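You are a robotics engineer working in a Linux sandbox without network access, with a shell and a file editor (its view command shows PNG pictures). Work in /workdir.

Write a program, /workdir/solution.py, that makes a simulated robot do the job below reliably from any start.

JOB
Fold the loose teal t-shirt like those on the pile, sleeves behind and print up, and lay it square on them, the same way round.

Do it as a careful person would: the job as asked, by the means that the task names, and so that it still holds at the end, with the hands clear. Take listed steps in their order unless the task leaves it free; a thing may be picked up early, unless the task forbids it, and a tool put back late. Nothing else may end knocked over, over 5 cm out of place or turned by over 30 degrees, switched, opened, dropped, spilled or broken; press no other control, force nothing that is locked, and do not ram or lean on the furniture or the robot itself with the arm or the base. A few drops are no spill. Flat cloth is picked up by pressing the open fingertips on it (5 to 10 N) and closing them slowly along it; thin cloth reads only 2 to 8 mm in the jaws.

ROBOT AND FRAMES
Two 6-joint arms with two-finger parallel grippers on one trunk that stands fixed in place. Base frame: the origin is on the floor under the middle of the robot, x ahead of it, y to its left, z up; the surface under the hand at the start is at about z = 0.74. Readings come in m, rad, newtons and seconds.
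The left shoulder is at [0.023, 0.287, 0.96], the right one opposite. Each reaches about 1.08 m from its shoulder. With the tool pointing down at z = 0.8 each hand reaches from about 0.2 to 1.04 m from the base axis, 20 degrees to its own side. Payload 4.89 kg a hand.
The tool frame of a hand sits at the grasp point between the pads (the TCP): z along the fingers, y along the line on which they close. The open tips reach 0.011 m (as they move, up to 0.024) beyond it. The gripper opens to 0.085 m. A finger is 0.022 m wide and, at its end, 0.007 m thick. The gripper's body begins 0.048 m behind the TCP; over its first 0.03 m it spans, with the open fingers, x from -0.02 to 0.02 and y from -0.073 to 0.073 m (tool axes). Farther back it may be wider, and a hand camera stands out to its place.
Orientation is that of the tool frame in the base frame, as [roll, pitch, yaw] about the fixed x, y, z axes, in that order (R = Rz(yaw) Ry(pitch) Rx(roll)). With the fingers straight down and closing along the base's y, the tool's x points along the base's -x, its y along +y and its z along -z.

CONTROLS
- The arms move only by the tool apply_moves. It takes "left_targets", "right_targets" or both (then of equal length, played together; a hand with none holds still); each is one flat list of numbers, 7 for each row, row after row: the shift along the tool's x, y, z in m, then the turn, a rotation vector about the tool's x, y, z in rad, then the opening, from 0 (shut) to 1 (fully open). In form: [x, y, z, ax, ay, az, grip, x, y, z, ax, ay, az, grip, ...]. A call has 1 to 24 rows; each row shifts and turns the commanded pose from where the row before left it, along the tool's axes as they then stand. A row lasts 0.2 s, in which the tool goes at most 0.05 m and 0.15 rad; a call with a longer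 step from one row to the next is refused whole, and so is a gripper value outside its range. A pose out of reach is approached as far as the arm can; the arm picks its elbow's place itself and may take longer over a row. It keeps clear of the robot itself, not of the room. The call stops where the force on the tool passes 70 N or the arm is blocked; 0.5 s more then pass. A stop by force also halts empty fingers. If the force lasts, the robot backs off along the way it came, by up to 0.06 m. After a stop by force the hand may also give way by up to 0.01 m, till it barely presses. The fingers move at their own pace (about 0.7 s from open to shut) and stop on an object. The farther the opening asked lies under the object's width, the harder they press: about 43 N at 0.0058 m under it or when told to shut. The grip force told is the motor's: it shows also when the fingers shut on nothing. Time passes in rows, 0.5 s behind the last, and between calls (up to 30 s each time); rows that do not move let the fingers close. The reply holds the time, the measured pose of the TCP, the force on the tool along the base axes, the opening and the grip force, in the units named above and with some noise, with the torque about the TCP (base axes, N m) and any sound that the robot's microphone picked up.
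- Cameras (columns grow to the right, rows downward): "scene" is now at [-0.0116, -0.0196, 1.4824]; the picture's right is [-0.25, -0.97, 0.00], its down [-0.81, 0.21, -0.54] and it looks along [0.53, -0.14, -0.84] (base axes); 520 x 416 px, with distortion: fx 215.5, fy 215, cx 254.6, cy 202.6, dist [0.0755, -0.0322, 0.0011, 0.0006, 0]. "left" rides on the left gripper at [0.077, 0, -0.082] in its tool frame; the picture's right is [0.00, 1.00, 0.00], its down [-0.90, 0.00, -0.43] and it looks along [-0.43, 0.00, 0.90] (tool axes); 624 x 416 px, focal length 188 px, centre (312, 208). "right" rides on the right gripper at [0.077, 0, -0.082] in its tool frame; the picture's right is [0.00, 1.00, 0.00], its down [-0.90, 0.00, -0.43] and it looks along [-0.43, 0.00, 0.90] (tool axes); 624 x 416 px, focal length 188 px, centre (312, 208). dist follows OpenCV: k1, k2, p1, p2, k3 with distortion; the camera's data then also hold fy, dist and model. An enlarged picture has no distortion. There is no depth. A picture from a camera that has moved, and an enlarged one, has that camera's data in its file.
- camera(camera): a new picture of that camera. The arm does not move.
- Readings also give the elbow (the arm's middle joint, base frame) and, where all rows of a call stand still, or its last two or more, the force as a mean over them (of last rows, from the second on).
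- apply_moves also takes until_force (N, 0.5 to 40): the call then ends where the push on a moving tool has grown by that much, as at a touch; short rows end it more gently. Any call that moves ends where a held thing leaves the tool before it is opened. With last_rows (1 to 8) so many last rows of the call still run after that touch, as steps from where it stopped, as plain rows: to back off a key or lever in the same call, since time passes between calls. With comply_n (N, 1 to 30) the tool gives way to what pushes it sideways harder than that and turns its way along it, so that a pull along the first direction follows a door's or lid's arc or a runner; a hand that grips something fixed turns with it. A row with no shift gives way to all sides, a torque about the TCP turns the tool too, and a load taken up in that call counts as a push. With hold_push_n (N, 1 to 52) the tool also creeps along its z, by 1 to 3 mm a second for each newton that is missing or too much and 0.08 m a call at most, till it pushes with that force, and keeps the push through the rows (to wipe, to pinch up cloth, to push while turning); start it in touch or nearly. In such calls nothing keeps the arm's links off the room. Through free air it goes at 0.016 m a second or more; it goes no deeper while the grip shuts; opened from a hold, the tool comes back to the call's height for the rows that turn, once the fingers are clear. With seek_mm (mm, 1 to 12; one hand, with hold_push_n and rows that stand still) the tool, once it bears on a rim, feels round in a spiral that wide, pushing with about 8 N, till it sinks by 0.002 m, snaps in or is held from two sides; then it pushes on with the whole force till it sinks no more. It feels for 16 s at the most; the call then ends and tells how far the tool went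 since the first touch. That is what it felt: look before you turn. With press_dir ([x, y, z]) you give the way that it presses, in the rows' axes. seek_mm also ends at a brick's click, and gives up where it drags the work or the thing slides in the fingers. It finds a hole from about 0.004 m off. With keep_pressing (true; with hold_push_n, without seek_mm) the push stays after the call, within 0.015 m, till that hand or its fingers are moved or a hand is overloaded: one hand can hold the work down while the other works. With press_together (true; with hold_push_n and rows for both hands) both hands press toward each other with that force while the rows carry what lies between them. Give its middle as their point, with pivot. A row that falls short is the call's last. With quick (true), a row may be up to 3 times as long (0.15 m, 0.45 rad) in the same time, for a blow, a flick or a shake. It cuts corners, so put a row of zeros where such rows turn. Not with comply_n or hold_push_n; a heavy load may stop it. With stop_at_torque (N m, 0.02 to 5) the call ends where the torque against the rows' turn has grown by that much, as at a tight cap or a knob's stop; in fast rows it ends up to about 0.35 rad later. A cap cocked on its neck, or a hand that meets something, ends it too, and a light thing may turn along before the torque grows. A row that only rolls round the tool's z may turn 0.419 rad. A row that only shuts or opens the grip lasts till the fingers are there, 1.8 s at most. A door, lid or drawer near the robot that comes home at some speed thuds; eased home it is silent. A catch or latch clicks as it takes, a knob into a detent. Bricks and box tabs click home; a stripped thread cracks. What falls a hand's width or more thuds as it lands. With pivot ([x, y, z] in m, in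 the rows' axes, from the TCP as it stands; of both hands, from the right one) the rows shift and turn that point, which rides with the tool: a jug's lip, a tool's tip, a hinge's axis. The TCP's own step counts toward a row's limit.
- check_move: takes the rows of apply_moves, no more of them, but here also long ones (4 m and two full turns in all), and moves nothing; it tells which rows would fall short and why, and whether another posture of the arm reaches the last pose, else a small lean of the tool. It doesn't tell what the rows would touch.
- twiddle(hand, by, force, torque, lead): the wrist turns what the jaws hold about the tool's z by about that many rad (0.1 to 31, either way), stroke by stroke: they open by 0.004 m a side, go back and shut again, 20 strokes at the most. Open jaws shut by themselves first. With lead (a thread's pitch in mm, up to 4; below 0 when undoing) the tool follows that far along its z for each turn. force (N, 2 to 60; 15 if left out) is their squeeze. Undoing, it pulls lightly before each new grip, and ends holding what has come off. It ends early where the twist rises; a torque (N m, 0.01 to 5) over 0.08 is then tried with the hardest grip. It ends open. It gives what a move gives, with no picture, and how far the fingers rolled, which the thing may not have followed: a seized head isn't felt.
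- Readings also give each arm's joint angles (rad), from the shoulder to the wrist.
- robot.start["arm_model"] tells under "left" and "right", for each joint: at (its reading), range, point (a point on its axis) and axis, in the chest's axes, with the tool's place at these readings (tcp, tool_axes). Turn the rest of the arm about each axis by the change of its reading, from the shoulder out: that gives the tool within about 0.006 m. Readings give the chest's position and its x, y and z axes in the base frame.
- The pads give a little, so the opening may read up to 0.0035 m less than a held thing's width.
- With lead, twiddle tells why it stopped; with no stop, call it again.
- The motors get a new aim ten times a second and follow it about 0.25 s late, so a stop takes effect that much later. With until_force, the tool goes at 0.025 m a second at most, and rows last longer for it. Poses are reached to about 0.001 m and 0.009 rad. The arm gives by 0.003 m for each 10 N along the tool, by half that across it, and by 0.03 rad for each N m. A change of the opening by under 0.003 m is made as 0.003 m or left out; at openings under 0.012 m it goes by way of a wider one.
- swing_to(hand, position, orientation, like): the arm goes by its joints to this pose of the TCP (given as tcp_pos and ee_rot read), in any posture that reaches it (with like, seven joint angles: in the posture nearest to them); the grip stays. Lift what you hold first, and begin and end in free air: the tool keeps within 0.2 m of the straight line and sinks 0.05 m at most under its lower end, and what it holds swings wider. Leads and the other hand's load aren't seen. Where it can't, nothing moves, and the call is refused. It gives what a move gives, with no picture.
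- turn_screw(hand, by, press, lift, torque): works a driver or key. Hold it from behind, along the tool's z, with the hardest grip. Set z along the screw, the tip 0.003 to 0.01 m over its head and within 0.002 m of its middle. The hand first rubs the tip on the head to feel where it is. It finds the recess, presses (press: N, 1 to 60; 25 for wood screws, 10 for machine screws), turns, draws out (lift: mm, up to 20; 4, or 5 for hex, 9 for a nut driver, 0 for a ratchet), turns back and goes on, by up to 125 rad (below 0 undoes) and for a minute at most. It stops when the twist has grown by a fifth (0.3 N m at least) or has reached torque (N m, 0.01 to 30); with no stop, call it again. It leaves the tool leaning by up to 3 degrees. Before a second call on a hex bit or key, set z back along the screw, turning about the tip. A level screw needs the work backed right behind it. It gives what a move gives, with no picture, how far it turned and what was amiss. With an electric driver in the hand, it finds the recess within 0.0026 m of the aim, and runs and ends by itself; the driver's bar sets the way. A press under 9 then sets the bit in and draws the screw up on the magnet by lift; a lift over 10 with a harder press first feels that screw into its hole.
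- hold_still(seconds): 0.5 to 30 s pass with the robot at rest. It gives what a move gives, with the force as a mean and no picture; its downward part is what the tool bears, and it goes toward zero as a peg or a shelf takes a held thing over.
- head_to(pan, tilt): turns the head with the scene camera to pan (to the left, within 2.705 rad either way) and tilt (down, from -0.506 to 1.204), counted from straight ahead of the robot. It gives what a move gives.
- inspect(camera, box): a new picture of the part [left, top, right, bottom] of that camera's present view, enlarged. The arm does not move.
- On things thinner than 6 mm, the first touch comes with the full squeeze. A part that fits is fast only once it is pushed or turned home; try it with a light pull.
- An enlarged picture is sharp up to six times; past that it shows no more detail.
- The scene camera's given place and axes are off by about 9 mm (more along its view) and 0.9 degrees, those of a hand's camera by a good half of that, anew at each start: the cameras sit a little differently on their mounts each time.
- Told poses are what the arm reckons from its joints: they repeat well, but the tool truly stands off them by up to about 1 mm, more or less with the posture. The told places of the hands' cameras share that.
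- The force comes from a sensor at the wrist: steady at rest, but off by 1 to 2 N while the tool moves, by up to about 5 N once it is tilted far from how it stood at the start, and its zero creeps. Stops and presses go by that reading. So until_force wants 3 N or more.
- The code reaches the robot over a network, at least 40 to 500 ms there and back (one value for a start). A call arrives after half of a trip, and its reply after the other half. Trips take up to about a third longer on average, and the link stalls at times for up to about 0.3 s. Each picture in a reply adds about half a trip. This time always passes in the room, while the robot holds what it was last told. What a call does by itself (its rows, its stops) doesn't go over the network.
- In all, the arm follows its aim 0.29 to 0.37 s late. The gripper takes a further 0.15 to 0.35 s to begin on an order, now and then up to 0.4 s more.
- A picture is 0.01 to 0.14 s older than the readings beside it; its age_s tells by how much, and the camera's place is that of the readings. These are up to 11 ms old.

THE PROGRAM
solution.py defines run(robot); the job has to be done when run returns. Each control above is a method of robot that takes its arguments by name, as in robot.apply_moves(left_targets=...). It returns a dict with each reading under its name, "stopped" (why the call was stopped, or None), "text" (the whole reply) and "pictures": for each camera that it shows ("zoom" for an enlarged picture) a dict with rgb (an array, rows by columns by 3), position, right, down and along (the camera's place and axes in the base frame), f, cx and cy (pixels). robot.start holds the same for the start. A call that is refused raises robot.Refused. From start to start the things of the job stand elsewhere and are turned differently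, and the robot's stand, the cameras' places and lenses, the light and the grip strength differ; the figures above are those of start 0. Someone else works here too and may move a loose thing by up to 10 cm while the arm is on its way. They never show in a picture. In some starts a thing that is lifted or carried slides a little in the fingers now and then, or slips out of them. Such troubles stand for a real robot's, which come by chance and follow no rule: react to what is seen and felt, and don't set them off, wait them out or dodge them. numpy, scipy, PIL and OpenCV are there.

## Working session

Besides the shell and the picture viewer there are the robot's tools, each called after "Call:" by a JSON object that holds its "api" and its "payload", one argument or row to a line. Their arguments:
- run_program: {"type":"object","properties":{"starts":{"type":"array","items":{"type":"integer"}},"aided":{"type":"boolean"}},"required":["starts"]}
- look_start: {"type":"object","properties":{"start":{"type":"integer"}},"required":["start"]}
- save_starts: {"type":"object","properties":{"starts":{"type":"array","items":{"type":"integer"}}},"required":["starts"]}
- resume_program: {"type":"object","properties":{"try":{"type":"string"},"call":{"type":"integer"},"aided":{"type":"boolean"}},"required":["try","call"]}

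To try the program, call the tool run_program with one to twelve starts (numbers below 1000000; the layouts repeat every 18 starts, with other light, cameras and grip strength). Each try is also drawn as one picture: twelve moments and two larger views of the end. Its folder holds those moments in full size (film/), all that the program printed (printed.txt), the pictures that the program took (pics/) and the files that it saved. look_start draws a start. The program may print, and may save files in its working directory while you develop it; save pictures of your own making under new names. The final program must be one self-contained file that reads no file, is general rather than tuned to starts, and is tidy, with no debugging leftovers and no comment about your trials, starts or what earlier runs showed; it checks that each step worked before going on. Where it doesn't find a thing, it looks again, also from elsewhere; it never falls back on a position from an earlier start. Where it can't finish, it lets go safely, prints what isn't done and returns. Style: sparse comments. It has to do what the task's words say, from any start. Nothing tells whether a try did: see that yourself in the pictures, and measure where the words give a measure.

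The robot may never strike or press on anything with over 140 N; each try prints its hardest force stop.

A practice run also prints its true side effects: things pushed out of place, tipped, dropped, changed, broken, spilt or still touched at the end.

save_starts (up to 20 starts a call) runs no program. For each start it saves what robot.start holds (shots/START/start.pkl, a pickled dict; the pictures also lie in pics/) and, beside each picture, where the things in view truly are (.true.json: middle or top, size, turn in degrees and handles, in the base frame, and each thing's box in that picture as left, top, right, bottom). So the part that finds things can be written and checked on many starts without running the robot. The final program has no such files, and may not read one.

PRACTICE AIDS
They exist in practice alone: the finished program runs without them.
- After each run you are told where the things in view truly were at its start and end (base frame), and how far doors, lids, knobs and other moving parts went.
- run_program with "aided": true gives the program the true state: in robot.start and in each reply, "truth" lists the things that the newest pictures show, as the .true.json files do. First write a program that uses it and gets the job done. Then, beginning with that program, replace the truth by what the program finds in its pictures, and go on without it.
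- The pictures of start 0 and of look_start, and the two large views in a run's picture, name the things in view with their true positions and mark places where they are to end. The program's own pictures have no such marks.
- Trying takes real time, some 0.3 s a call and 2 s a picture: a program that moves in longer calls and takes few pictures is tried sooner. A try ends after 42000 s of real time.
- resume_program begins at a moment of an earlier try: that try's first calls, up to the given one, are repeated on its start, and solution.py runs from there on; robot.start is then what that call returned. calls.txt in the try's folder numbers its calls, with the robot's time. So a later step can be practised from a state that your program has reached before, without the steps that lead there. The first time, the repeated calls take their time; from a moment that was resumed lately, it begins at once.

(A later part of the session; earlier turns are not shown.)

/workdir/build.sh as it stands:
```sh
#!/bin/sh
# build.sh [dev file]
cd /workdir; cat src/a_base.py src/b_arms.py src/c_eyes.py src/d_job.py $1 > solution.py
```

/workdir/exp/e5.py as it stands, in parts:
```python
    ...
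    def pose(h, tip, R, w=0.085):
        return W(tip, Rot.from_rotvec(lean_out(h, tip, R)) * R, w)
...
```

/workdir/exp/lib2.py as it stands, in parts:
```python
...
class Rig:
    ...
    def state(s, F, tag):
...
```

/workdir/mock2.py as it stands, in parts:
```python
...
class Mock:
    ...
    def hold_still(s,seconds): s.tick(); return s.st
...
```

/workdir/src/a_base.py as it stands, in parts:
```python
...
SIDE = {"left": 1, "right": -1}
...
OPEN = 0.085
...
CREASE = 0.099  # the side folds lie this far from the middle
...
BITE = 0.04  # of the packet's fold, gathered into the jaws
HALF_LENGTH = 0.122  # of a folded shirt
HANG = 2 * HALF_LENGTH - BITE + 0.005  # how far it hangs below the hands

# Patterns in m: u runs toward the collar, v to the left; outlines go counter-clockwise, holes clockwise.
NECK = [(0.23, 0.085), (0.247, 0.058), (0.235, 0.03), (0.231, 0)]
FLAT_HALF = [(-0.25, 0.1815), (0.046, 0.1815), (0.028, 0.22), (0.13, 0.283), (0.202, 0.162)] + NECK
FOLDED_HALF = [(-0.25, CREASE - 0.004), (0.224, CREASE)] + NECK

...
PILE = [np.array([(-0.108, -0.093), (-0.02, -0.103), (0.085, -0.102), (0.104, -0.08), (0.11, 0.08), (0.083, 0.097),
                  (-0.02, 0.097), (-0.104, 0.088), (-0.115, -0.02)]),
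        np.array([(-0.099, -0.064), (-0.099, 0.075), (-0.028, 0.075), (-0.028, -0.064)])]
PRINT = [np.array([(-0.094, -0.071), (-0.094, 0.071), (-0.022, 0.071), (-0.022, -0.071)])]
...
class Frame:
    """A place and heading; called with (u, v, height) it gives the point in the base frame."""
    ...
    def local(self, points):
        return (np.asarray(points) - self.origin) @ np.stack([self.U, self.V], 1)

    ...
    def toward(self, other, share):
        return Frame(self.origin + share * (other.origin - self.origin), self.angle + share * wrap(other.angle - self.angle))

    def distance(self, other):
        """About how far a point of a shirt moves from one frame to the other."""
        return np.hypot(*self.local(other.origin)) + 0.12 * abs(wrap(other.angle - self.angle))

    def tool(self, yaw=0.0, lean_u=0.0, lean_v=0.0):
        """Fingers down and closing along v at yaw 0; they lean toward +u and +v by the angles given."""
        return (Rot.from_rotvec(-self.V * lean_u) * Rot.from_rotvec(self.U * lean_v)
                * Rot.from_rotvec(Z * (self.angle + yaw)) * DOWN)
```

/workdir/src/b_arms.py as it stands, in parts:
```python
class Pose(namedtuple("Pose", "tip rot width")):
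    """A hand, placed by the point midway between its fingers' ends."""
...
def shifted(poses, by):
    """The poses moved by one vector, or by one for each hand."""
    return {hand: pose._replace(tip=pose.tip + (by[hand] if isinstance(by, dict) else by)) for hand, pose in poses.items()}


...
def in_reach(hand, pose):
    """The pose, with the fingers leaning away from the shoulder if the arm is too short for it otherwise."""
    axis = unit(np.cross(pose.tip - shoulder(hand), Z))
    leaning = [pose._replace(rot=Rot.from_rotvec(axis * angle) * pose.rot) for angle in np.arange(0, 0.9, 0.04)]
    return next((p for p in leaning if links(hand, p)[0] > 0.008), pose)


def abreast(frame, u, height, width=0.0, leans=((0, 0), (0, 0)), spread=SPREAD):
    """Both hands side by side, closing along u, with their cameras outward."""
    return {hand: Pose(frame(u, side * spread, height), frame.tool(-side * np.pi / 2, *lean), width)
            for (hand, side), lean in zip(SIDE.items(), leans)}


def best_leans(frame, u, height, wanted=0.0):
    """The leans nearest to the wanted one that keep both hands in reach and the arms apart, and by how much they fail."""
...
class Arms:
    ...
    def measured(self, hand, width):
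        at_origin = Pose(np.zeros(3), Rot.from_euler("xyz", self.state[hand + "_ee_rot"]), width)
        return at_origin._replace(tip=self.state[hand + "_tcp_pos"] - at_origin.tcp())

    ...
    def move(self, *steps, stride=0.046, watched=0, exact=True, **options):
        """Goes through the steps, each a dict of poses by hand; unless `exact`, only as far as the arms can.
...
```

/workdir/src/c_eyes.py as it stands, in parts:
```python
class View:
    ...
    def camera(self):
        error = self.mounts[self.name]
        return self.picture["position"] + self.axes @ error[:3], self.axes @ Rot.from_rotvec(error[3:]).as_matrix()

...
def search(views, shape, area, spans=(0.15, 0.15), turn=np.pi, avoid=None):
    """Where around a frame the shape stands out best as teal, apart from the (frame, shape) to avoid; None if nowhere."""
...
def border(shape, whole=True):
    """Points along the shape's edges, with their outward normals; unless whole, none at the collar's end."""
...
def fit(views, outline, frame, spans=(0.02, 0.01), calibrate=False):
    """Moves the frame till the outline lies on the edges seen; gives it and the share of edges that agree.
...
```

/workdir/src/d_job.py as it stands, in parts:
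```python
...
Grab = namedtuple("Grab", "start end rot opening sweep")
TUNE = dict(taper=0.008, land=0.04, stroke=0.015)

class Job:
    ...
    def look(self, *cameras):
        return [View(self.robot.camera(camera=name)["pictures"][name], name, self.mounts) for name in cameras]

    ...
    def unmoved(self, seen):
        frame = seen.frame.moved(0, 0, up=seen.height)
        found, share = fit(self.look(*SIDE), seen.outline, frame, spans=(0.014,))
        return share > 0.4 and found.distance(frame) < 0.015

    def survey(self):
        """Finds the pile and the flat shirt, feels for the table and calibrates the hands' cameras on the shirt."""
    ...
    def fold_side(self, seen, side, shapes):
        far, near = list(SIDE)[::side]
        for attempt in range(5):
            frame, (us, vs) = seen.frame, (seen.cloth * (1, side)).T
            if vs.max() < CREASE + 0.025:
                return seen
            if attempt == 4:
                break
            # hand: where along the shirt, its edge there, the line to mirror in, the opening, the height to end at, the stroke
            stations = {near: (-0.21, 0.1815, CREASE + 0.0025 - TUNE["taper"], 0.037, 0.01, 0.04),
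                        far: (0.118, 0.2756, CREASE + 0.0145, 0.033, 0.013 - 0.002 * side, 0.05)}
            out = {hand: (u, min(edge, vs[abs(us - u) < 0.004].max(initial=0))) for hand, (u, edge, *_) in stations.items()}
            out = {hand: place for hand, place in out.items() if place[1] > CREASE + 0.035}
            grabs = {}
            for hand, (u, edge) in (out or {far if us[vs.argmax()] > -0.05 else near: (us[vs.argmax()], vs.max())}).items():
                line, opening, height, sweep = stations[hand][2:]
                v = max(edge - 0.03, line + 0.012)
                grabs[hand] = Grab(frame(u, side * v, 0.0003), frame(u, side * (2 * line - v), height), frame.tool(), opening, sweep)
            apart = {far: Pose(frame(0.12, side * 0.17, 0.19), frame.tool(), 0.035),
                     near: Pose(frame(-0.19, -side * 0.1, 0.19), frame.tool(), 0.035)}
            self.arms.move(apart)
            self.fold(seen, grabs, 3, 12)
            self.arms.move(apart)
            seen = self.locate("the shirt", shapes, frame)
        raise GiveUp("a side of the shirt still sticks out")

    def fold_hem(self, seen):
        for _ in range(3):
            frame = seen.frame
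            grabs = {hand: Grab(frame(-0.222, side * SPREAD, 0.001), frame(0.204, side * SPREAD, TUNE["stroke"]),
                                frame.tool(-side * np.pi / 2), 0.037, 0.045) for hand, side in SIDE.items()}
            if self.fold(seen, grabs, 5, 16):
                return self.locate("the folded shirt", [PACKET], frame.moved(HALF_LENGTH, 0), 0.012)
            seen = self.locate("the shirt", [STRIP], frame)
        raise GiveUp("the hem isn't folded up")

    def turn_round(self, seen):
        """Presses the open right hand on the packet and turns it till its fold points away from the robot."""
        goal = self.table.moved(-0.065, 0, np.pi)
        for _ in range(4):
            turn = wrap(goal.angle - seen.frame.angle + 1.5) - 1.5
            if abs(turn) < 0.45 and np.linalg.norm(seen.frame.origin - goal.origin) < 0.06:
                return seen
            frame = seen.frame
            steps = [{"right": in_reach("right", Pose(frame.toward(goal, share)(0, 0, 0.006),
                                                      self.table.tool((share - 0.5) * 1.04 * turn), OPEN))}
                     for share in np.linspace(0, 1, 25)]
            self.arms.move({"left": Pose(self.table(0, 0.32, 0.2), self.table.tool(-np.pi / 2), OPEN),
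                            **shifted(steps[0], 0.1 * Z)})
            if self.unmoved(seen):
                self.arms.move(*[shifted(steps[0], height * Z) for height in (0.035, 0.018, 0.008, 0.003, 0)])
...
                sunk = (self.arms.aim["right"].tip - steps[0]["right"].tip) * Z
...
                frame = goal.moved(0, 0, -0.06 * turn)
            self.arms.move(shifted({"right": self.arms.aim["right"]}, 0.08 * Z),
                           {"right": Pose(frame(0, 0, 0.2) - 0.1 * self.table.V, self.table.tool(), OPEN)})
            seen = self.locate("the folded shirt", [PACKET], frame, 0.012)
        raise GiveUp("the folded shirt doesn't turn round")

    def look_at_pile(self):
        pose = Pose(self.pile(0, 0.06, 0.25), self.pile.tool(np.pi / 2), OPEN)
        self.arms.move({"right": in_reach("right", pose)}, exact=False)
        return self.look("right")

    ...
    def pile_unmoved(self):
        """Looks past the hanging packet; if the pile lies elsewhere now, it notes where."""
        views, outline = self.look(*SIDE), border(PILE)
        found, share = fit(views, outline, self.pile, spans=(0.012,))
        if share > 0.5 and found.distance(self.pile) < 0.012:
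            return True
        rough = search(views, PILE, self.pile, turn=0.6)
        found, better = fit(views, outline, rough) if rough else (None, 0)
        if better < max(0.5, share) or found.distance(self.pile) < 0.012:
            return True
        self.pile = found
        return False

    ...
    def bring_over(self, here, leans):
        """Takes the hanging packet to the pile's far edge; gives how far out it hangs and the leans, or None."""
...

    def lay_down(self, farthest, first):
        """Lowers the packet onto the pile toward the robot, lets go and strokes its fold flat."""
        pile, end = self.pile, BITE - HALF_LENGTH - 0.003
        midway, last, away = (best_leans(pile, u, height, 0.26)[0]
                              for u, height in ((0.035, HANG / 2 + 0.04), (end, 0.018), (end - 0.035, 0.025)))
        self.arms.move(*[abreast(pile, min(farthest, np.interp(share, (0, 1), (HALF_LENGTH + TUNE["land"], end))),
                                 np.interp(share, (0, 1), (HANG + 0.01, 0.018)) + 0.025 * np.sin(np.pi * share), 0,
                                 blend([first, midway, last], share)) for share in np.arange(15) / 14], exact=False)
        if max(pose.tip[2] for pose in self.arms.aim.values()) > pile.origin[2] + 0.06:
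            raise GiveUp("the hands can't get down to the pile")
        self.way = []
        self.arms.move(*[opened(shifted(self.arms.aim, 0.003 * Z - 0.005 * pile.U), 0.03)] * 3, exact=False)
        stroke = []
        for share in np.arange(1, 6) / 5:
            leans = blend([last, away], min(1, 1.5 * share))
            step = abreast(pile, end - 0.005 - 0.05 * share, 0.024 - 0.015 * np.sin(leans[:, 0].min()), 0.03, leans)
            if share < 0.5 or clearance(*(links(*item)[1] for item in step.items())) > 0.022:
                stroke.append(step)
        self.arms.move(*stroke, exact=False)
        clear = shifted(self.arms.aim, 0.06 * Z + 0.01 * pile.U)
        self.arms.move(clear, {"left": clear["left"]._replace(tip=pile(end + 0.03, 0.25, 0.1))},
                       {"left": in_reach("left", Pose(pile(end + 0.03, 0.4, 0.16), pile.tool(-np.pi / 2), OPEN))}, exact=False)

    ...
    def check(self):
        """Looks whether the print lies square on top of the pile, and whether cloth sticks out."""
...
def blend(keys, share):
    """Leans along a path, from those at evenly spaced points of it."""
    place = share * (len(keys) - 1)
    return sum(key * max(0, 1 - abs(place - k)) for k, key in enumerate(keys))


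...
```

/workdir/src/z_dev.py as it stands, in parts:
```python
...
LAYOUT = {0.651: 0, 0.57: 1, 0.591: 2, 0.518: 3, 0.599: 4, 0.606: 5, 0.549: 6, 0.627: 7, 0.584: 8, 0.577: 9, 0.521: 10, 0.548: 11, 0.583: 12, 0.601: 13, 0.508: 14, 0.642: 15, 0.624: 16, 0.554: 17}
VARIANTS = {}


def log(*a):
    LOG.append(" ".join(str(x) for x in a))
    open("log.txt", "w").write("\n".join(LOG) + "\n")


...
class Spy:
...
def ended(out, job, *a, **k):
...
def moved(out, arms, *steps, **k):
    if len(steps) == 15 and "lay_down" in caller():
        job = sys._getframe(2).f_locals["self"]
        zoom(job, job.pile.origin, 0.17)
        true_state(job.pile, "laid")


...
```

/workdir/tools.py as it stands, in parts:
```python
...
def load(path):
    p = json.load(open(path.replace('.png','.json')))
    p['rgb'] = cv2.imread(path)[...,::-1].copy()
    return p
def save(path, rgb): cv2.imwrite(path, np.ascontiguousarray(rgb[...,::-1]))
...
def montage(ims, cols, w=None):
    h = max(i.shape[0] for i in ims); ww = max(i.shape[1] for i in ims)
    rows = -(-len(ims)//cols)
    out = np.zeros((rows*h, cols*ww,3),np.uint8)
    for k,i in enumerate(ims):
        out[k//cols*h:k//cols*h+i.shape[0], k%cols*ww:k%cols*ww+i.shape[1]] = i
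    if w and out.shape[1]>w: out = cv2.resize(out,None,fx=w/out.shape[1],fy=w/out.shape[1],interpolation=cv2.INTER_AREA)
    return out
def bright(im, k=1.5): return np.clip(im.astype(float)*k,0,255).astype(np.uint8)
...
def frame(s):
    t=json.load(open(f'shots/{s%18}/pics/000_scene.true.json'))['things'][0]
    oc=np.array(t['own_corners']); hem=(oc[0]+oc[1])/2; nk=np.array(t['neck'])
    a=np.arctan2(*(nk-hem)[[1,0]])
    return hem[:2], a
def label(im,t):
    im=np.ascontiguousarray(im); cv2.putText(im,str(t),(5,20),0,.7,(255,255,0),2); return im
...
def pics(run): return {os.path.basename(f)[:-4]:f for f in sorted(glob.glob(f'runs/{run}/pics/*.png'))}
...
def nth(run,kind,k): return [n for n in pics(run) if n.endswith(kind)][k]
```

View /workdir/v/a.png

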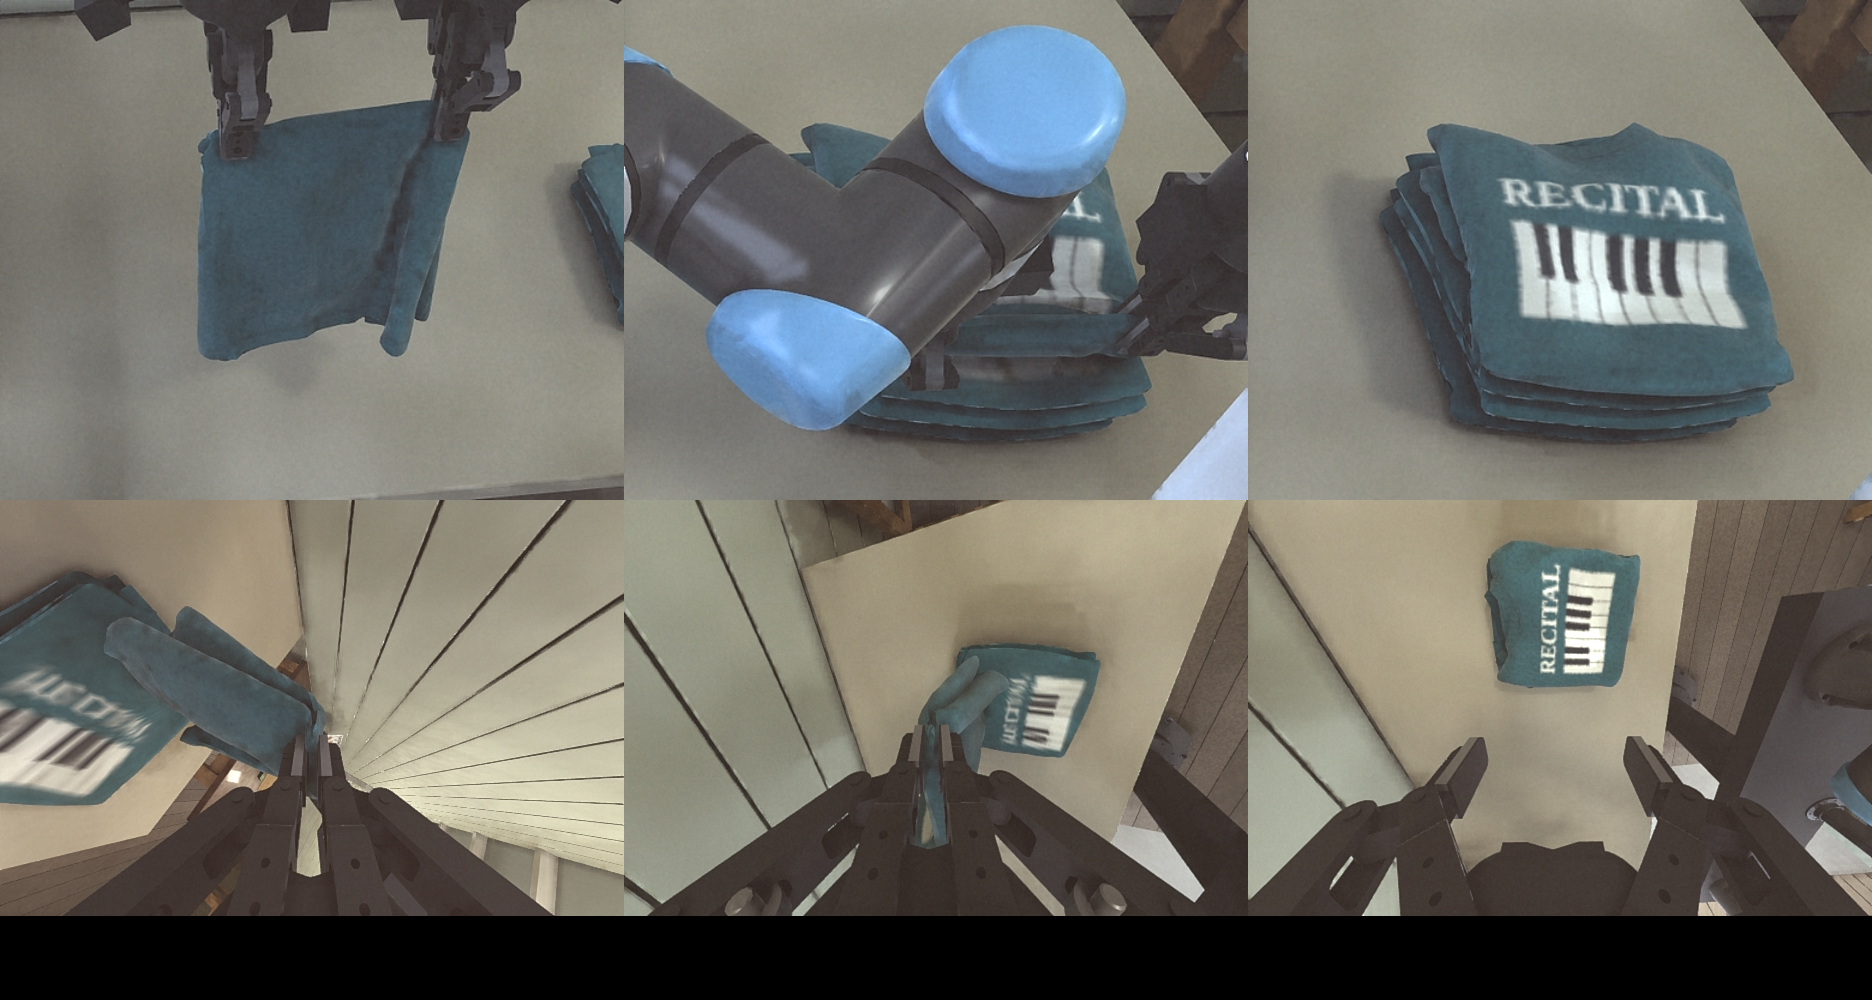

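```bash
cd /workdir; python - <<'E'
def sub(f,a,b):
    s=open(f).read(); assert s.count(a)==1,(f,a,s.count(a)); open(f,'w').write(s.replace(a,b))
f='src/d_job.py'
sub(f,"TUNE = dict(taper=0.008, land=0.04, stroke=0.015)","TUNE = dict(taper=0.012, land=0.055, stroke=0.018, slide=10)")
sub(f,'''        views, outline = self.look(*SIDE), border(PILE)
        found, share = fit(views, outline, self.pile, spans=(0.012,))
        if share > 0.5 and found.distance(self.pile) < 0.012:
            return True
        rough = search(views, PILE, self.pile, turn=0.6)
        found, better = fit(views, outline, rough) if rough else (None, 0)
        if better < max(0.5, share) or found.distance(self.pile) < 0.012:
            return True
''','''        views, outline = self.look(*SIDE), border(PILE)
        found, share = fit(views, outline, self.pile)
        if share > 0.5 and found.distance(self.pile) < 0.03:
            return True
        rough = search(views, PILE, self.pile, turn=0.6)
        found, better = fit(views, outline, rough) if rough else (None, 0)
        if better < max(0.5, share) or found.distance(self.pile) < 0.03:
            return True
''')
sub(f,'''        pile, end = self.pile, BITE - HALF_LENGTH - 0.003
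''','''        short = min(0, farthest - HALF_LENGTH + 0.005)
        pile, end, farthest = self.pile.moved(short, 0), BITE - HALF_LENGTH - 0.003, farthest - short
''')
sub(f,'''abreast(pile, min(farthest, np.interp(share, (0, 1), (HALF_LENGTH + TUNE["land"], end))),''','''abreast(pile, min(farthest, np.interp(share, (0, 1), (farthest + 0.02, end))),''')
sub(f,'''            frame = seen.frame
            steps = [{"right": in_reach("right", Pose(frame.toward(goal, share)(0, 0, 0.006),
                                                      self.table.tool((share - 0.5) * 1.04 * turn), OPEN))}
                     for share in np.linspace(0, 1, 25)]
''','''            frame = seen.frame
            steps = [{"right": in_reach("right", Pose(frame.toward(goal, share)(0, 0, 0.006),
                                                      self.table.tool((share - 0.5) * 1.04 * turn), OPEN))}
                     for share in np.linspace(0, 1, 25)]
''')
sub(f,'''                self.arms.move(*[shifted(steps[0], height * Z) for height in (0.035, 0.018, 0.008, 0.003, 0)])
                self.arms.move(*steps[:1] * 3, hold_push_n=10)
                sunk = (self.arms.aim["right"].tip - steps[0]["right"].tip) * Z
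                self.arms.move(*[shifted(step, sunk) for step in steps[1:]], hold_push_n=10)
''','''                self.slide(steps)
''')
sub(f,'''    def turn_round(self, seen):''','''    def slide(self, steps, force=10):
        """Presses the open right hand on the packet and takes it along through the steps."""
        self.arms.move(*[shifted(steps[0], height * Z) for height in (0.035, 0.018, 0.008, 0.003, 0)])
        self.arms.move(*steps[:1] * 3, hold_push_n=force)
        sunk = (self.arms.aim["right"].tip - steps[0]["right"].tip) * Z
        self.arms.move(*[shifted(step, sunk) for step in steps[1:]], hold_push_n=force)

    def turn_round(self, seen):''')
E
cat > exp/res_head.py <<'E'


def resumed(robot, table, mounts, pile, held=True):
    job = Job(Spy(robot))
    job.table, job.pile = Frame(table[:3], table[3]), Frame(pile[:3], pile[3])
    job.mounts.update({h: np.array(m) for h, m in mounts.items()})
    if held:
        job.arms.aim = {h: job.arms.measured(h, 0) for h in SIDE}
    return job


def hands_frame(job):
    l, r = (job.arms.aim[h].tip for h in SIDE)
    return Frame((l + r) / 2, np.arctan2(*(l - r)[[1, 0]]) - np.pi / 2)
E
cat > mkres.py <<'E'
import sys,re
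L=open(f'runs/{sys.argv[1]}/log.txt').read().split('\n')
a,b=[l for l in L if l.startswith('SURVEY')][0][7:].split(' MOUNTS ')
p=([l[5:] for l in L if l.startswith('PILE [')] or ['[0.5,-0.45,0.8,0]'])[0]
print(open('exp/res_head.py').read()); print(f"\nSTATE = {a}, {b}, {p}\n")
E
python mkres.py 012_start126 > exp/r0.py; cat > exp/r1.py <<'E'

def run(robot):
    job = resumed(robot, *STATE)
    job.lay_down(*job.bring_over(hands_frame(job), np.zeros((2, 2))))
    pile = job.pile
    views, top = job.look_at_pile(), pile.moved(0, 0, up=0.02)
    ended(None, job)
    found, share = fit(views, border(PRINT), top.moved(-0.05, 0), (0.025, 0.01))
    log("PRINT", share, top.local(found.origin), found.angle - top.angle)
    steps = [{"right": Pose(pile(0.0 + 0.05 * s, 0, 0.007), pile.tool(), OPEN)} for s in np.linspace(0, 1, 9)]
    job.arms.move(shifted(steps[0], 0.1 * Z))
    job.slide(steps)
    job.arms.move(shifted({"right": job.arms.aim["right"]}, 0.08 * Z))
    try:
        job.check()
    except GiveUp as e:
        log(e)
E
./build.sh "src/z_dev.py exp/r0.py exp/r1.py"; python -c "import solution"
```

```text
(no output)
```

Call:
{"api": "resume_program", "payload": {
  "try": "012_start126",
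  "call": 85,
  "aided": true
}}

```text
start 126: the program crashed; ended at 143 s after 4 calls; force stops 0; side effects: recital tee is still touched; picture: runs/013_start126/film.png
truly, at the start (base frame, m): teal recital t-shirt middle [0.651, -0.127, 0.742], its own corners (two of the hem, then the upper outer ends) [[0.408, -0.332, 0.742], [0.376, 0.032, 0.743], [0.753, 0.157, 0.743], [0.801, -0.39, 0.743]], the middle of its top edge [0.874, -0.108, 0.742], 100% lying open; folded recital t-shirt middle [0.595, -0.554, 0.792], turned -96.0 degrees; folded recital t-shirt middle [0.596, -0.565, 0.771], turned -95.0 degrees; folded recital t-shirt middle [0.602, -0.562, 0.75], turned -98.0 degrees
truly, at the end (base frame, m): teal recital t-shirt middle [0.541, -0.544, 0.817], its own corners (two of the hem, then the upper outer ends) [[0.648, -0.51, 0.814], [0.632, -0.615, 0.822], [0.591, -0.509, 0.822], [0.583, -0.589, 0.816]], the middle of its top edge [0.655, -0.561, 0.806], 24% lying open; folded recital t-shirt middle [0.595, -0.554, 0.792], turned -96.0 degrees; folded recital t-shirt middle [0.596, -0.565, 0.771], turned -95.0 degrees; folded recital t-shirt middle [0.602, -0.562, 0.75], turned -98.0 degrees
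Traceback (most recent call last):
  File "solution.py", line 902, in run
    job.lay_down(*job.bring_over(hands_frame(job), np.zeros((2, 2))))
    ~~~~~~~~~~~~^^^^^^^^^^^^^^^^^^^^^^^^^^^^^^^^^^^^^^^^^^^^^^^^^^^^^
  File "solution.py", line 698, in lay_down
    self.arms.move(*[abreast(pile, min(farthest, np.interp(share, (0, 1), (farthest + 0.02, end))),
    ~~~~~~~~~~~~~~^^^^^^^^^^^^^^^^^^^^^^^^^^^^^^^^^^^^^^^^^^^^^^^^^^^^^^^^^^^^^^^^^^^^^^^^^^^^^^^^^
  File "solution.py", line 825, in g
    then(out, *a, **k)
    ~~~~^^^^^^^^^^^^^^
  File "solution.py", line 867, in moved
    zoom(job, job.pile.origin, 0.17)
    ~~~~^^^^^^^^^^^^^^^^^^^^^^^^^^^^
  File "solution.py", line 813, in zoom
    c = job.robot.start["pictures"]["scene"]
        ~~~~~~~~~~~~~~~~~~~~~~~~~~~^^^^^^^^^
KeyError: 'scene'
```

```bash
cd /workdir; python - <<'E'
def sub(f,a,b):
    s=open(f).read(); assert s.count(a)==1,(f,a,s.count(a)); open(f,'w').write(s.replace(a,b))
sub('src/z_dev.py','''    c = job.robot.start["pictures"]["scene"]
''','''    if "scene" not in job.robot.start["pictures"]:
        job.robot.start["pictures"]["scene"] = job.robot.camera(camera="scene")["pictures"]["scene"]
    c = job.robot.start["pictures"]["scene"]
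''')
E
./build.sh "src/z_dev.py exp/r0.py exp/r1.py"
```

```text
(no output)
```

Call:
{"api": "resume_program", "payload": {
  "try": "012_start126",
  "call": 85,
  "aided": true
}}

```text
start 126: the program ran to its end; ended at 165 s after 20 calls; force stops 0; side effects: none; picture: runs/014_start126/film.png
truly, at the start (base frame, m): teal recital t-shirt middle [0.651, -0.127, 0.742], its own corners (two of the hem, then the upper outer ends) [[0.408, -0.332, 0.742], [0.376, 0.032, 0.743], [0.753, 0.157, 0.743], [0.801, -0.39, 0.743]], the middle of its top edge [0.874, -0.108, 0.742], 100% lying open; folded recital t-shirt middle [0.595, -0.554, 0.792], turned -96.0 degrees; folded recital t-shirt middle [0.596, -0.565, 0.771], turned -95.0 degrees; folded recital t-shirt middle [0.602, -0.562, 0.75], turned -98.0 degrees
truly, at the end (base frame, m): teal recital t-shirt middle [0.557, -0.546, 0.813], its own corners (two of the hem, then the upper outer ends) [[0.665, -0.508, 0.816], [0.634, -0.624, 0.807], [0.604, -0.51, 0.817], [0.591, -0.592, 0.809]], the middle of its top edge [0.692, -0.565, 0.804], 28% lying open; folded recital t-shirt middle [0.595, -0.554, 0.792], turned -96.0 degrees; folded recital t-shirt middle [0.596, -0.565, 0.771], turned -95.0 degrees; folded recital t-shirt middle [0.602, -0.562, 0.75], turned -98.0 degrees
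```

```bash
cd /workdir; cat runs/014_start126/log.txt | cut -c1-300; cat > vz.py <<'E'
import sys
from tools import *
ims=[]
for r in sys.argv[1:]:
    P=pics(r); ims+=[label(cv2.resize(bright(load(P[n])['rgb'],1.3),(520,416)),r[:3]+' '+n) for n in P if n.endswith('zoom')][-3:]
    ims+=[bright(load(P[nth(r,'right',-1)])['rgb'],1.3)[:, 150:560]]
save('v/a.png',montage(ims,4))
E
python vz.py 014_start126
```

```text
   leans 0.177 0.229 [[70.0, -35.0], [20.0, 0.0]] 0.073
   leans 0.074 0.229 [[60.0, -35.0], [20.0, 0.0]] 0.008
   leans 0.064 0.229 [[60.0, -35.0], [20.0, 0.0]] 0.001
   leans 0.0 0.0 [[10.0, -0.0], [0.0, 0.0]] 0.0
  1 t=138.7 carry<bring_over | l z=1.0503 F=[2.7, 0.9, -1.2] w=0.006 | r z=1.0652 F=[-0.3, 0.4, 1.7] w=0.0084 
  2 pic left look<pile_unmoved<bring_over
  3 pic right look<pile_unmoved<bring_over
   fit pile_unmoved<bring_over share 0.54 moved 0.0109
UNMOVED True
TRUTH over centre [0.067, 0.003, 0.148] top 0.265 neck [0.08, 0.004, 0.025] corners [[0.017, -0.065, 0.043], [0.077, -0.093, 0.089], [0.129, 0.081, 0.045], [0.054, 0.096, 0.242]] own [[0.06, 0.053, 0.018], [0.068, -0.05, 0.028], [0.065, 0.05, 0.113], [0.072, -0.035, 0.099]]
   leans 0.035 0.144 [[50.0, -14.0], [10.0, 0.0]] 0.0
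   leans -0.085 0.018 [[20.0, -7.0], [0.0, 0.0]] 0.0
   leans -0.12 0.025 [[10.0, -7.0], [10.0, 0.0]] 0.0
  4 t=143.2 lay_down | l z=0.8424 F=[1.2, 0.4, 0.5] w=0.006 | r z=0.8457 F=[0.6, 0.4, 0.9] w=0.0084 
  5 pic scene lay_down
  6 pic scene lay_down
TRUTH laid centre [-0.054, 0.003, 0.015] top 0.044 neck [0.061, 0.001, 0.003] corners [[-0.139, -0.094, 0.018], [0.049, -0.101, 0.005], [0.063, 0.102, 0.023], [-0.139, 0.101, 0.022]] own [[0.052, 0.052, 0.016], [0.039, -0.063, 0.015], [-0.009, 0.044, 0.02], [-0.006, -0.038, 0.011]]
  7 t=144.8 lay_down | l z=0.8443 F=[1.0, 0.4, 0.2] w=0.03 | r z=0.8479 F=[0.3, 0.4, 0.7] w=0.0304 
  8 t=146.4 lay_down | l z=0.846 F=[0.0, 0.9, -0.5] w=0.03 | r z=0.848 F=[0.7, 0.3, 0.8] w=0.0304 
  9 t=149.4 lay_down | l z=0.9723 F=[-1.0, 0.1, -0.5] w=0.0852 | r z=0.9079 F=[-0.2, -0.3, 0.9] w=0.0304 
  10 t=151.3 look_at_pile | r z=1.064 F=[-0.5, 0.5, 0.9] w=0.0852 
  11 pic right look<look_at_pile
  12 pic scene 
TRUTH end centre [-0.054, 0.003, 0.009] top 0.039 neck [0.061, -0.0, 0.003] corners [[-0.157, -0.092, -0.018], [0.05, -0.102, 0.005], [0.064, 0.101, 0.023], [-0.145, 0.099, -0.013]] own [[0.052, 0.052, 0.016], [0.039, -0.064, 0.014], [-0.009, 0.044, 0.02], [-0.006, -0.038, 0.01]]
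PILE true in mine [0.0007, -0.0003] 0.5
   fit  share 0.75 moved 0.0109
PRINT 0.75 [-0.03939154  0.00243281] -0.0001741247376600974
  13 t=154.6  | r z=0.9208 F=[0.0, -0.3, 0.8] w=0.0852 
  14 t=156.6 slide | r z=0.8227 F=[-0.7, -0.2, 5.8] w=0.0852 
  15 t=157.9 slide | r z=0.8218 F=[-1.4, -0.3, 8.1] w=0.0856 
  16 t=160.3 slide | r z=0.8172 F=[-3.1, 0.2, 7.5] w=0.0864 
  17 t=161.5  | r z=0.8953 F=[0.4, -0.1, 0.7] w=0.0852 
  18 t=164.4 look_at_pile<check<check | r z=1.062 F=[0.1, -0.5, 0.1] w=0.0852 
  19 pic right look<look_at_pile<check<check
   fit check<check share 0.96 moved 0.007
  20 pic scene check
TRUTH end centre [-0.038, 0.003, 0.011] top 0.042 neck [0.098, -0.0, 0.002] corners [[-0.143, -0.096, -0.004], [0.081, -0.093, 0.005], [0.078, 0.101, 0.011], [-0.134, 0.103, -0.004]] own [[0.065, 0.053, 0.014], [0.047, -0.065, 0.005], [0.005, 0.044, 0.015], [0.001, -0.039, 0.007]]
PILE true in mine [0.0007, -0.0003] 0.5
```

View /workdir/v/a.png

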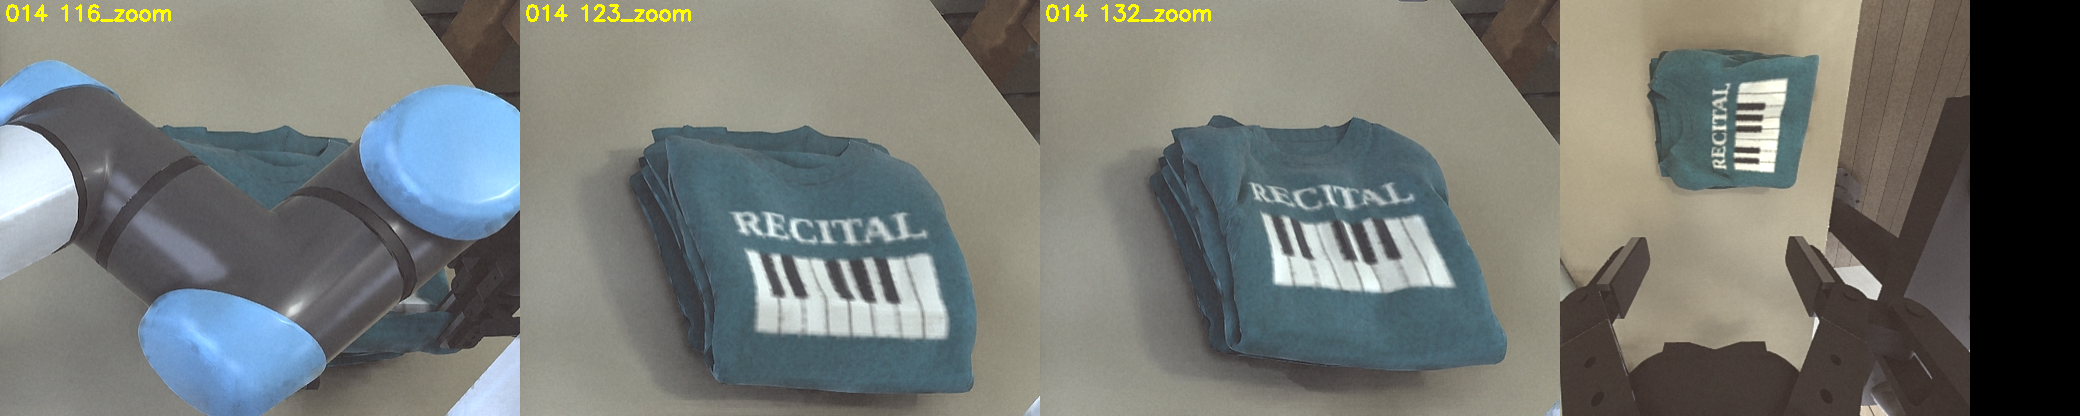

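```bash
cd /workdir; cat > exp/r1.py <<'E'

def run(robot):
    job = resumed(robot, *STATE)
    arms, pile = job.arms, job.pile
    far = 0.068
    first = np.radians([[60, -35], [20, 0]])
    here, over = hands_frame(job), pile.moved(far - 0.096, 0, up=HANG + 0.03)
    midway, _ = best_leans(here.toward(over, 0.5), 0, 0)
    arms.move(*[abreast(here.toward(over, s), 0, 0, 0, blend([np.zeros((2, 2)), midway, first], s)) for s in 0.5 - 0.5 * np.cos(np.linspace(0, np.pi, 17)[1:])])
    at = lambda u, h, leans=first: abreast(pile, u, h, 0, leans)

    def sample(n):
        for _ in range(n):
            out = job.robot.camera(camera="right")
            t = [x for x in out["truth"] if "own_corners" in x][0]
            f = lambda p: [round(float(pile.local(p)[0]), 3), round(p[2] - pile.origin[2].item(), 3)]
            log("SWING", out["time_s"], out["pictures"]["right"].get("age_s"), f(t["neck"]), f(np.mean(t["own_corners"][:2], 0)), f(t["centre"]))
    sample(2)
    log("T0", arms.state["time_s"])
    arms.move(at(far - 0.048, HANG + 0.03), at(far, HANG + 0.03), stride=0.0495)
    sample(7)
    arms.move(at(far - 0.096, HANG + 0.03), stride=0.0242)
    job.robot.hold_still(seconds=1.0)
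    end = BITE - HALF_LENGTH - 0.003
    midway, last = np.radians([[50, -28], [10, 0]]), np.radians([[20, -14], [10, 0]])
    steps = [at(far - 0.048, HANG + 0.03), at(far, HANG + 0.027), at(far, HANG - 0.02), at(far - 0.012, HANG - 0.066)]
    steps += [at(np.interp(s, (0, 1), (far - 0.012, end)), np.interp(s, (0, 1), (HANG - 0.066, 0.018)) + 0.012 * np.sin(np.pi * s), blend([first, midway, last], s)) for s in np.arange(1, 12) / 11]
    arms.move(*steps, stride=0.0495)
    ended(None, job)
    job.look("right")
E
./build.sh "src/z_dev.py exp/r0.py exp/r1.py"; python -c "import solution"
```

```text
(no output)
```

Call:
{"api": "resume_program", "payload": {
  "try": "012_start126",
  "call": 85,
  "aided": true
}}

```text
start 126: the program crashed; ended at 139 s after 2 calls; force stops 0; side effects: recital tee is still touched; picture: runs/015_start126/film.png
truly, at the start (base frame, m): teal recital t-shirt middle [0.651, -0.127, 0.742], its own corners (two of the hem, then the upper outer ends) [[0.408, -0.332, 0.742], [0.376, 0.032, 0.743], [0.753, 0.157, 0.743], [0.801, -0.39, 0.743]], the middle of its top edge [0.874, -0.108, 0.742], 100% lying open; folded recital t-shirt middle [0.595, -0.554, 0.792], turned -96.0 degrees; folded recital t-shirt middle [0.596, -0.565, 0.771], turned -95.0 degrees; folded recital t-shirt middle [0.602, -0.562, 0.75], turned -98.0 degrees
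truly, at the end (base frame, m): teal recital t-shirt middle [0.57, -0.548, 0.95], its own corners (two of the hem, then the upper outer ends) [[0.569, -0.499, 0.819], [0.564, -0.601, 0.83], [0.576, -0.501, 0.915], [0.571, -0.587, 0.9]], the middle of its top edge [0.582, -0.549, 0.826], 7% lying open; folded recital t-shirt middle [0.595, -0.554, 0.792], turned -96.0 degrees; folded recital t-shirt middle [0.596, -0.565, 0.771], turned -95.0 degrees; folded recital t-shirt middle [0.602, -0.562, 0.75], turned -98.0 degrees
Traceback (most recent call last):
  File "solution.py", line 918, in run
    sample(2)
    ~~~~~~^^^
  File "solution.py", line 917, in sample
    log("SWING", out["time_s"], out["pictures"]["right"].get("age_s"), f(t["neck"]), f(np.mean(t["own_corners"][:2], 0)), f(t["centre"]))
                 ~~~^^^^^^^^^^
KeyError: 'time_s'
```

```bash
cd /workdir; cat $(ls runs/015_start126/pics/*.json | tail -1); sed -i 's/out\["time_s"\], out\["pictures"\]/out.get("time_s"), out["pictures"]/' exp/r1.py; ./build.sh "src/z_dev.py exp/r0.py exp/r1.py"
```

```text
{"position": [0.5137, -0.6963, 1.1433], "right": [-0.9323, 0.102, -0.347], "down": [-0.0479, 0.9162, 0.3979], "along": [0.3585, 0.3875, -0.8493], "f": 187.5, "cx": 312.0, "cy": 208.0, "age_s": 0.041}
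```

Call:
{"api": "resume_program", "payload": {
  "try": "012_start126",
  "call": 85,
  "aided": true
}}

```text
start 126: the program ran to its end; ended at 148 s after 17 calls; force stops 0; side effects: recital tee is still touched; picture: runs/016_start126/film.png
truly, at the start (base frame, m): teal recital t-shirt middle [0.651, -0.127, 0.742], its own corners (two of the hem, then the upper outer ends) [[0.408, -0.332, 0.742], [0.376, 0.032, 0.743], [0.753, 0.157, 0.743], [0.801, -0.39, 0.743]], the middle of its top edge [0.874, -0.108, 0.742], 100% lying open; folded recital t-shirt middle [0.595, -0.554, 0.792], turned -96.0 degrees; folded recital t-shirt middle [0.596, -0.565, 0.771], turned -95.0 degrees; folded recital t-shirt middle [0.602, -0.562, 0.75], turned -98.0 degrees
truly, at the end (base frame, m): teal recital t-shirt middle [0.594, -0.552, 0.818], its own corners (two of the hem, then the upper outer ends) [[0.68, -0.511, 0.804], [0.676, -0.626, 0.812], [0.639, -0.514, 0.82], [0.644, -0.593, 0.808]], the middle of its top edge [0.704, -0.572, 0.806], 24% lying open; folded recital t-shirt middle [0.595, -0.554, 0.792], turned -96.0 degrees; folded recital t-shirt middle [0.596, -0.565, 0.771], turned -95.0 degrees; folded recital t-shirt middle [0.602, -0.562, 0.75], turned -98.0 degrees
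```

```bash
cd /workdir; cat runs/016_start126/log.txt | cut -c1-300; tail -18 runs/016_start126/calls.txt
```

```text
   leans 0.0 0.0 [[0.0, -0.0], [0.0, 0.0]] 0.0
  1 t=138.5  | l z=1.0505 F=[2.2, 1.5, -1.5] w=0.006 | r z=1.0648 F=[-0.1, 0.3, 1.0] w=0.0084 
  2 pic right 
SWING None 0.051 [-0.016, 0.024] [-0.029, np.float64(0.022)] [-0.025, 0.148]
  3 pic right 
SWING None 0.047 [-0.013, 0.024] [-0.027, np.float64(0.022)] [-0.024, 0.148]
T0 138.5
  4 t=140.1  | l z=1.0494 F=[3.2, 1.6, -1.4] w=0.006 | r z=1.0642 F=[-0.1, 0.3, 0.7] w=0.0084 
  5 pic right 
SWING None 0.048 [0.057, 0.024] [0.037, np.float64(0.024)] [0.06, 0.148]
  6 pic right 
SWING None 0.044 [0.08, 0.025] [0.063, np.float64(0.022)] [0.07, 0.148]
  7 pic right 
SWING None 0.04 [0.098, 0.027] [0.086, np.float64(0.024)] [0.078, 0.149]
  8 pic right 
SWING None 0.046 [0.097, 0.026] [0.078, np.float64(0.023)] [0.076, 0.149]
  9 pic right 
SWING None 0.042 [0.075, 0.024] [0.058, np.float64(0.023)] [0.067, 0.148]
  10 pic right 
SWING None 0.038 [0.064, 0.025] [0.05, np.float64(0.023)] [0.064, 0.148]
  11 pic right 
SWING None 0.034 [0.076, 0.024] [0.061, np.float64(0.023)] [0.068, 0.148]
  12 t=142.6  | l z=1.0501 F=[3.1, 1.3, -2.2] w=0.006 | r z=1.0649 F=[0.7, -0.1, 0.9] w=0.0084 
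  14 t=148.0  | l z=0.8423 F=[2.4, 0.9, 1.5] w=0.006 | r z=0.8454 F=[0.6, -0.4, 1.7] w=0.0084 
  15 pic scene 
  16 pic scene 
TRUTH end centre [-0.0, 0.002, 0.016] top 0.044 neck [0.111, -0.006, 0.004] corners [[-0.085, -0.094, 0.018], [0.108, -0.101, 0.01], [0.117, 0.088, 0.005], [-0.083, 0.102, 0.02]] own [[0.08, 0.052, 0.002], [0.089, -0.063, 0.01], [0.04, 0.044, 0.018], [0.054, -0.034, 0.006]]
PILE true in mine [0.0007, -0.0003] 0.5
  17 pic right look
85 133.3 s inspect
86 138.5 s apply_moves
87 138.6 s camera
88 138.7 s camera
89 140.1 s apply_moves
90 140.2 s camera
91 140.3 s camera
92 140.4 s camera
93 140.6 s camera
94 140.7 s camera
95 140.8 s camera
96 140.9 s camera
97 142.6 s apply_moves
98 144.1 s hold_still
99 148.0 s apply_moves
100 148.1 s camera
101 148.2 s inspect
102 148.4 s camera
```

```bash
cd /workdir; grep -h -B3 "t=.*carry<bring_over" runs/012_*/log.txt | grep "0.229" | head -30; python - <<'E'
def sub(f,a,b):
    s=open(f).read(); assert s.count(a)==1,(f,a,s.count(a)); open(f,'w').write(s.replace(a,b))
f='src/d_job.py'
s=open(f).read()
a=s.index("    def lay_down"); b=s.index("        if max(pose.tip[2]")
s=s[:a]+'''    def lay_down(self, farthest, first):
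        """Lowers the packet onto the pile toward the robot, lets go and strokes its fold flat."""
        pile, end = self.pile, BITE - HALF_LENGTH - 0.003
        midway, last, away = (best_leans(pile, u, height, 0.26)[0]
                              for u, height in ((0.035, HANG / 2 + 0.04), (end, 0.018), (end - 0.035, 0.025)))
        steps, shares = [], np.arange(15) / 14
        if farthest < HALF_LENGTH + 0.01:  # a swing takes the hanging end farther out than the hands can go
            back = min(0.096, 1.6 * (HALF_LENGTH + 0.03 - farthest))
            steps = [abreast(pile, farthest - share * back, HANG + 0.03, 0, first) for share in (0.5, 1, 0.5, 0)]
            shares = np.r_[0.18, 0.4, shares[7:]]
        steps += [abreast(pile, min(farthest, np.interp(share, (0, 1), (LANDING, end))),
                          np.interp(share, (0, 1), (HANG + 0.01, 0.018)) + 0.025 * np.sin(np.pi * share), 0,
                          blend([first, midway, last], share)) for share in shares]
        self.arms.move(*steps, stride=0.0495, exact=False)
'''+s[b:]
s=s.replace('HALF_LENGTH + TUNE["land"]','LANDING').replace('CREASE + 0.0025 - TUNE["taper"]','CREASE - 0.0095').replace('TUNE["stroke"]','0.018')
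s=s.replace('TUNE = dict(taper=0.012, land=0.055, stroke=0.018, slide=10)\n','')
s=s.replace('''                self.slide(steps)
''','''                self.arms.move(*[shifted(steps[0], height * Z) for height in (0.035, 0.018, 0.008, 0.003, 0)])
                self.arms.move(*steps[:1] * 3, hold_push_n=10)
                sunk = (self.arms.aim["right"].tip - steps[0]["right"].tip) * Z
                self.arms.move(*[shifted(step, sunk) for step in steps[1:]], hold_push_n=10)
''')
a=s.index("    def slide"); b=s.index("    def turn_round"); s=s[:a]+s[b:]
open(f,'w').write(s)
sub('src/a_base.py','''# how far it hangs below the hands
''','''# how far it hangs below the hands
LANDING = HALF_LENGTH + 0.055  # its end comes down this far beyond the pile's middle, so that it is drawn taut
''')
sub('src/a_base.py',"(-0.25, CREASE - 0.004)","(-0.25, CREASE - 0.011)")
sub('src/z_dev.py','VARIANTS = {}','VARIANTS = {}\nTUNE = {}')
sub('src/z_dev.py','if len(steps) == 15 and','if len(steps) >= 14 and')
E
grep -h "LOCATE the shirt" -A1 runs/012_start{120,133,134}/log.txt | cut -c1-250 | sed -n '7,8p;16,17p;25,26p'
cat > exp/r1.py <<'E'

def run(robot):
    job = resumed(robot, *STATE)
    job.lay_down(*job.bring_over(hands_frame(job), np.zeros((2, 2))))
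    try:
        job.check()
    except GiveUp as e:
        log(e)
E
./build.sh src/z_dev.py; OMP_NUM_THREADS=1 python mock2.py 0 5 18; rm log.txt; ./build.sh "src/z_dev.py exp/r0.py exp/r1.py"
```

```text
   leans 0.177 0.229 [[20.0, -14.0], [20.0, 0.0]] 0.0
   leans 0.147 0.229 [[50.0, -7.0], [20.0, 0.0]] 0.0
   leans 0.073 0.229 [[60.0, -35.0], [20.0, 0.0]] 0.007
   leans 0.064 0.229 [[60.0, -35.0], [20.0, 0.0]] 0.001
   leans 0.162 0.229 [[60.0, -14.0], [20.0, 0.0]] 0.0
   leans 0.162 0.229 [[60.0, -21.0], [20.0, 0.0]] 0.0
   leans 0.147 0.229 [[40.0, -0.0], [20.0, 0.0]] 0.0
   leans 0.162 0.229 [[30.0, -7.0], [20.0, 0.0]] 0.0
   leans 0.152 0.229 [[50.0, -35.0], [20.0, 0.0]] 0.005
   leans 0.145 0.229 [[50.0, -35.0], [20.0, 0.0]] 0.003
   leans 0.117 0.229 [[50.0, -35.0], [20.0, 0.0]] 0.007
   leans 0.106 0.229 [[50.0, -35.0], [20.0, 0.0]] 0.004
   leans 0.177 0.229 [[20.0, -21.0], [20.0, 0.0]] 0.0
   leans 0.177 0.229 [[20.0, -0.0], [20.0, 0.0]] 0.0
   leans 0.162 0.229 [[50.0, -0.0], [20.0, 0.0]] 0.0
   leans 0.162 0.229 [[20.0, -14.0], [20.0, 0.0]] 0.0
   leans 0.147 0.229 [[20.0, -0.0], [20.0, 0.0]] 0.0
LOCATE the shirt [0.5667, -0.0442, 0.7401, 0.0705] in table [-0.005, -0.001] 1.1 extent [-0.254, -0.096] [0.244, 0.096]
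TRUTH the shirt centre [0.013, -0.001, 0.006] top 0.024 neck [0.237, -0.005, 0.002] corners [[-0.242, 0.098, 0.005], [-0.247, -0.091, 0.011], [0.228, -0.099, 0.007], [0.233, 0.091, 0.005]] own [[-0.242, -0.018, 0.017], [-0.239, 0.015, 0.018], [0.136,
LOCATE the shirt [0.6135, -0.0478, 0.7399, -0.0831] in table [-0.003, -0.003] 0.1 extent [-0.254, -0.096] [0.242, 0.096]
TRUTH the shirt centre [0.01, -0.0, 0.006] top 0.024 neck [0.232, 0.002, 0.002] corners [[-0.247, -0.091, 0.013], [0.226, -0.094, 0.003], [0.227, 0.098, 0.007], [-0.249, 0.091, 0.002]] own [[-0.241, -0.016, 0.017], [-0.243, 0.013, 0.017], [0.126, -0.
LOCATE the shirt [0.5712, 0.1141, 0.7401, 0.2999] in table [-0.003, 0.001] -0.1 extent [-0.256, -0.096] [0.242, 0.098]
TRUTH the shirt centre [0.009, 0.0, 0.007] top 0.021 neck [0.232, 0.002, 0.002] corners [[-0.246, 0.096, 0.007], [-0.251, -0.086, 0.013], [0.226, -0.094, 0.006], [0.226, 0.098, 0.006]] own [[-0.243, -0.012, 0.017], [-0.24, 0.01, 0.012], [0.13, -0.052
0 time 131.1 calls 95 gap (np.float64(0.032), 'w2', 'upper') 25
5 time 132.1 calls 95 gap (np.float64(0.024), 'w2', 'upper') 23
18 !! close call:802<g:828<lay_down:712<put_on_pile:723 3 (np.float64(0.017), 'w2', 'upper')
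18 time 130.9 calls 95 gap (np.float64(0.017), 'w2', 'upper') 23
```

Call:
{"api": "resume_program", "payload": {
  "try": "012_start126",
  "call": 85,
  "aided": true
}}

```text
start 126: the program ran to its end; ended at 152 s after 12 calls; force stops 0; side effects: none; picture: runs/017_start126/film.png
truly, at the start (base frame, m): teal recital t-shirt middle [0.651, -0.127, 0.742], its own corners (two of the hem, then the upper outer ends) [[0.408, -0.332, 0.742], [0.376, 0.032, 0.743], [0.753, 0.157, 0.743], [0.801, -0.39, 0.743]], the middle of its top edge [0.874, -0.108, 0.742], 100% lying open; folded recital t-shirt middle [0.595, -0.554, 0.792], turned -96.0 degrees; folded recital t-shirt middle [0.596, -0.565, 0.771], turned -95.0 degrees; folded recital t-shirt middle [0.602, -0.562, 0.75], turned -98.0 degrees
truly, at the end (base frame, m): teal recital t-shirt middle [0.593, -0.551, 0.815], its own corners (two of the hem, then the upper outer ends) [[0.701, -0.508, 0.809], [0.695, -0.62, 0.81], [0.636, -0.514, 0.821], [0.631, -0.594, 0.811]], the middle of its top edge [0.714, -0.569, 0.8], 27% lying open; folded recital t-shirt middle [0.595, -0.554, 0.792], turned -96.0 degrees; folded recital t-shirt middle [0.596, -0.565, 0.771], turned -95.0 degrees; folded recital t-shirt middle [0.602, -0.562, 0.75], turned -98.0 degrees
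```

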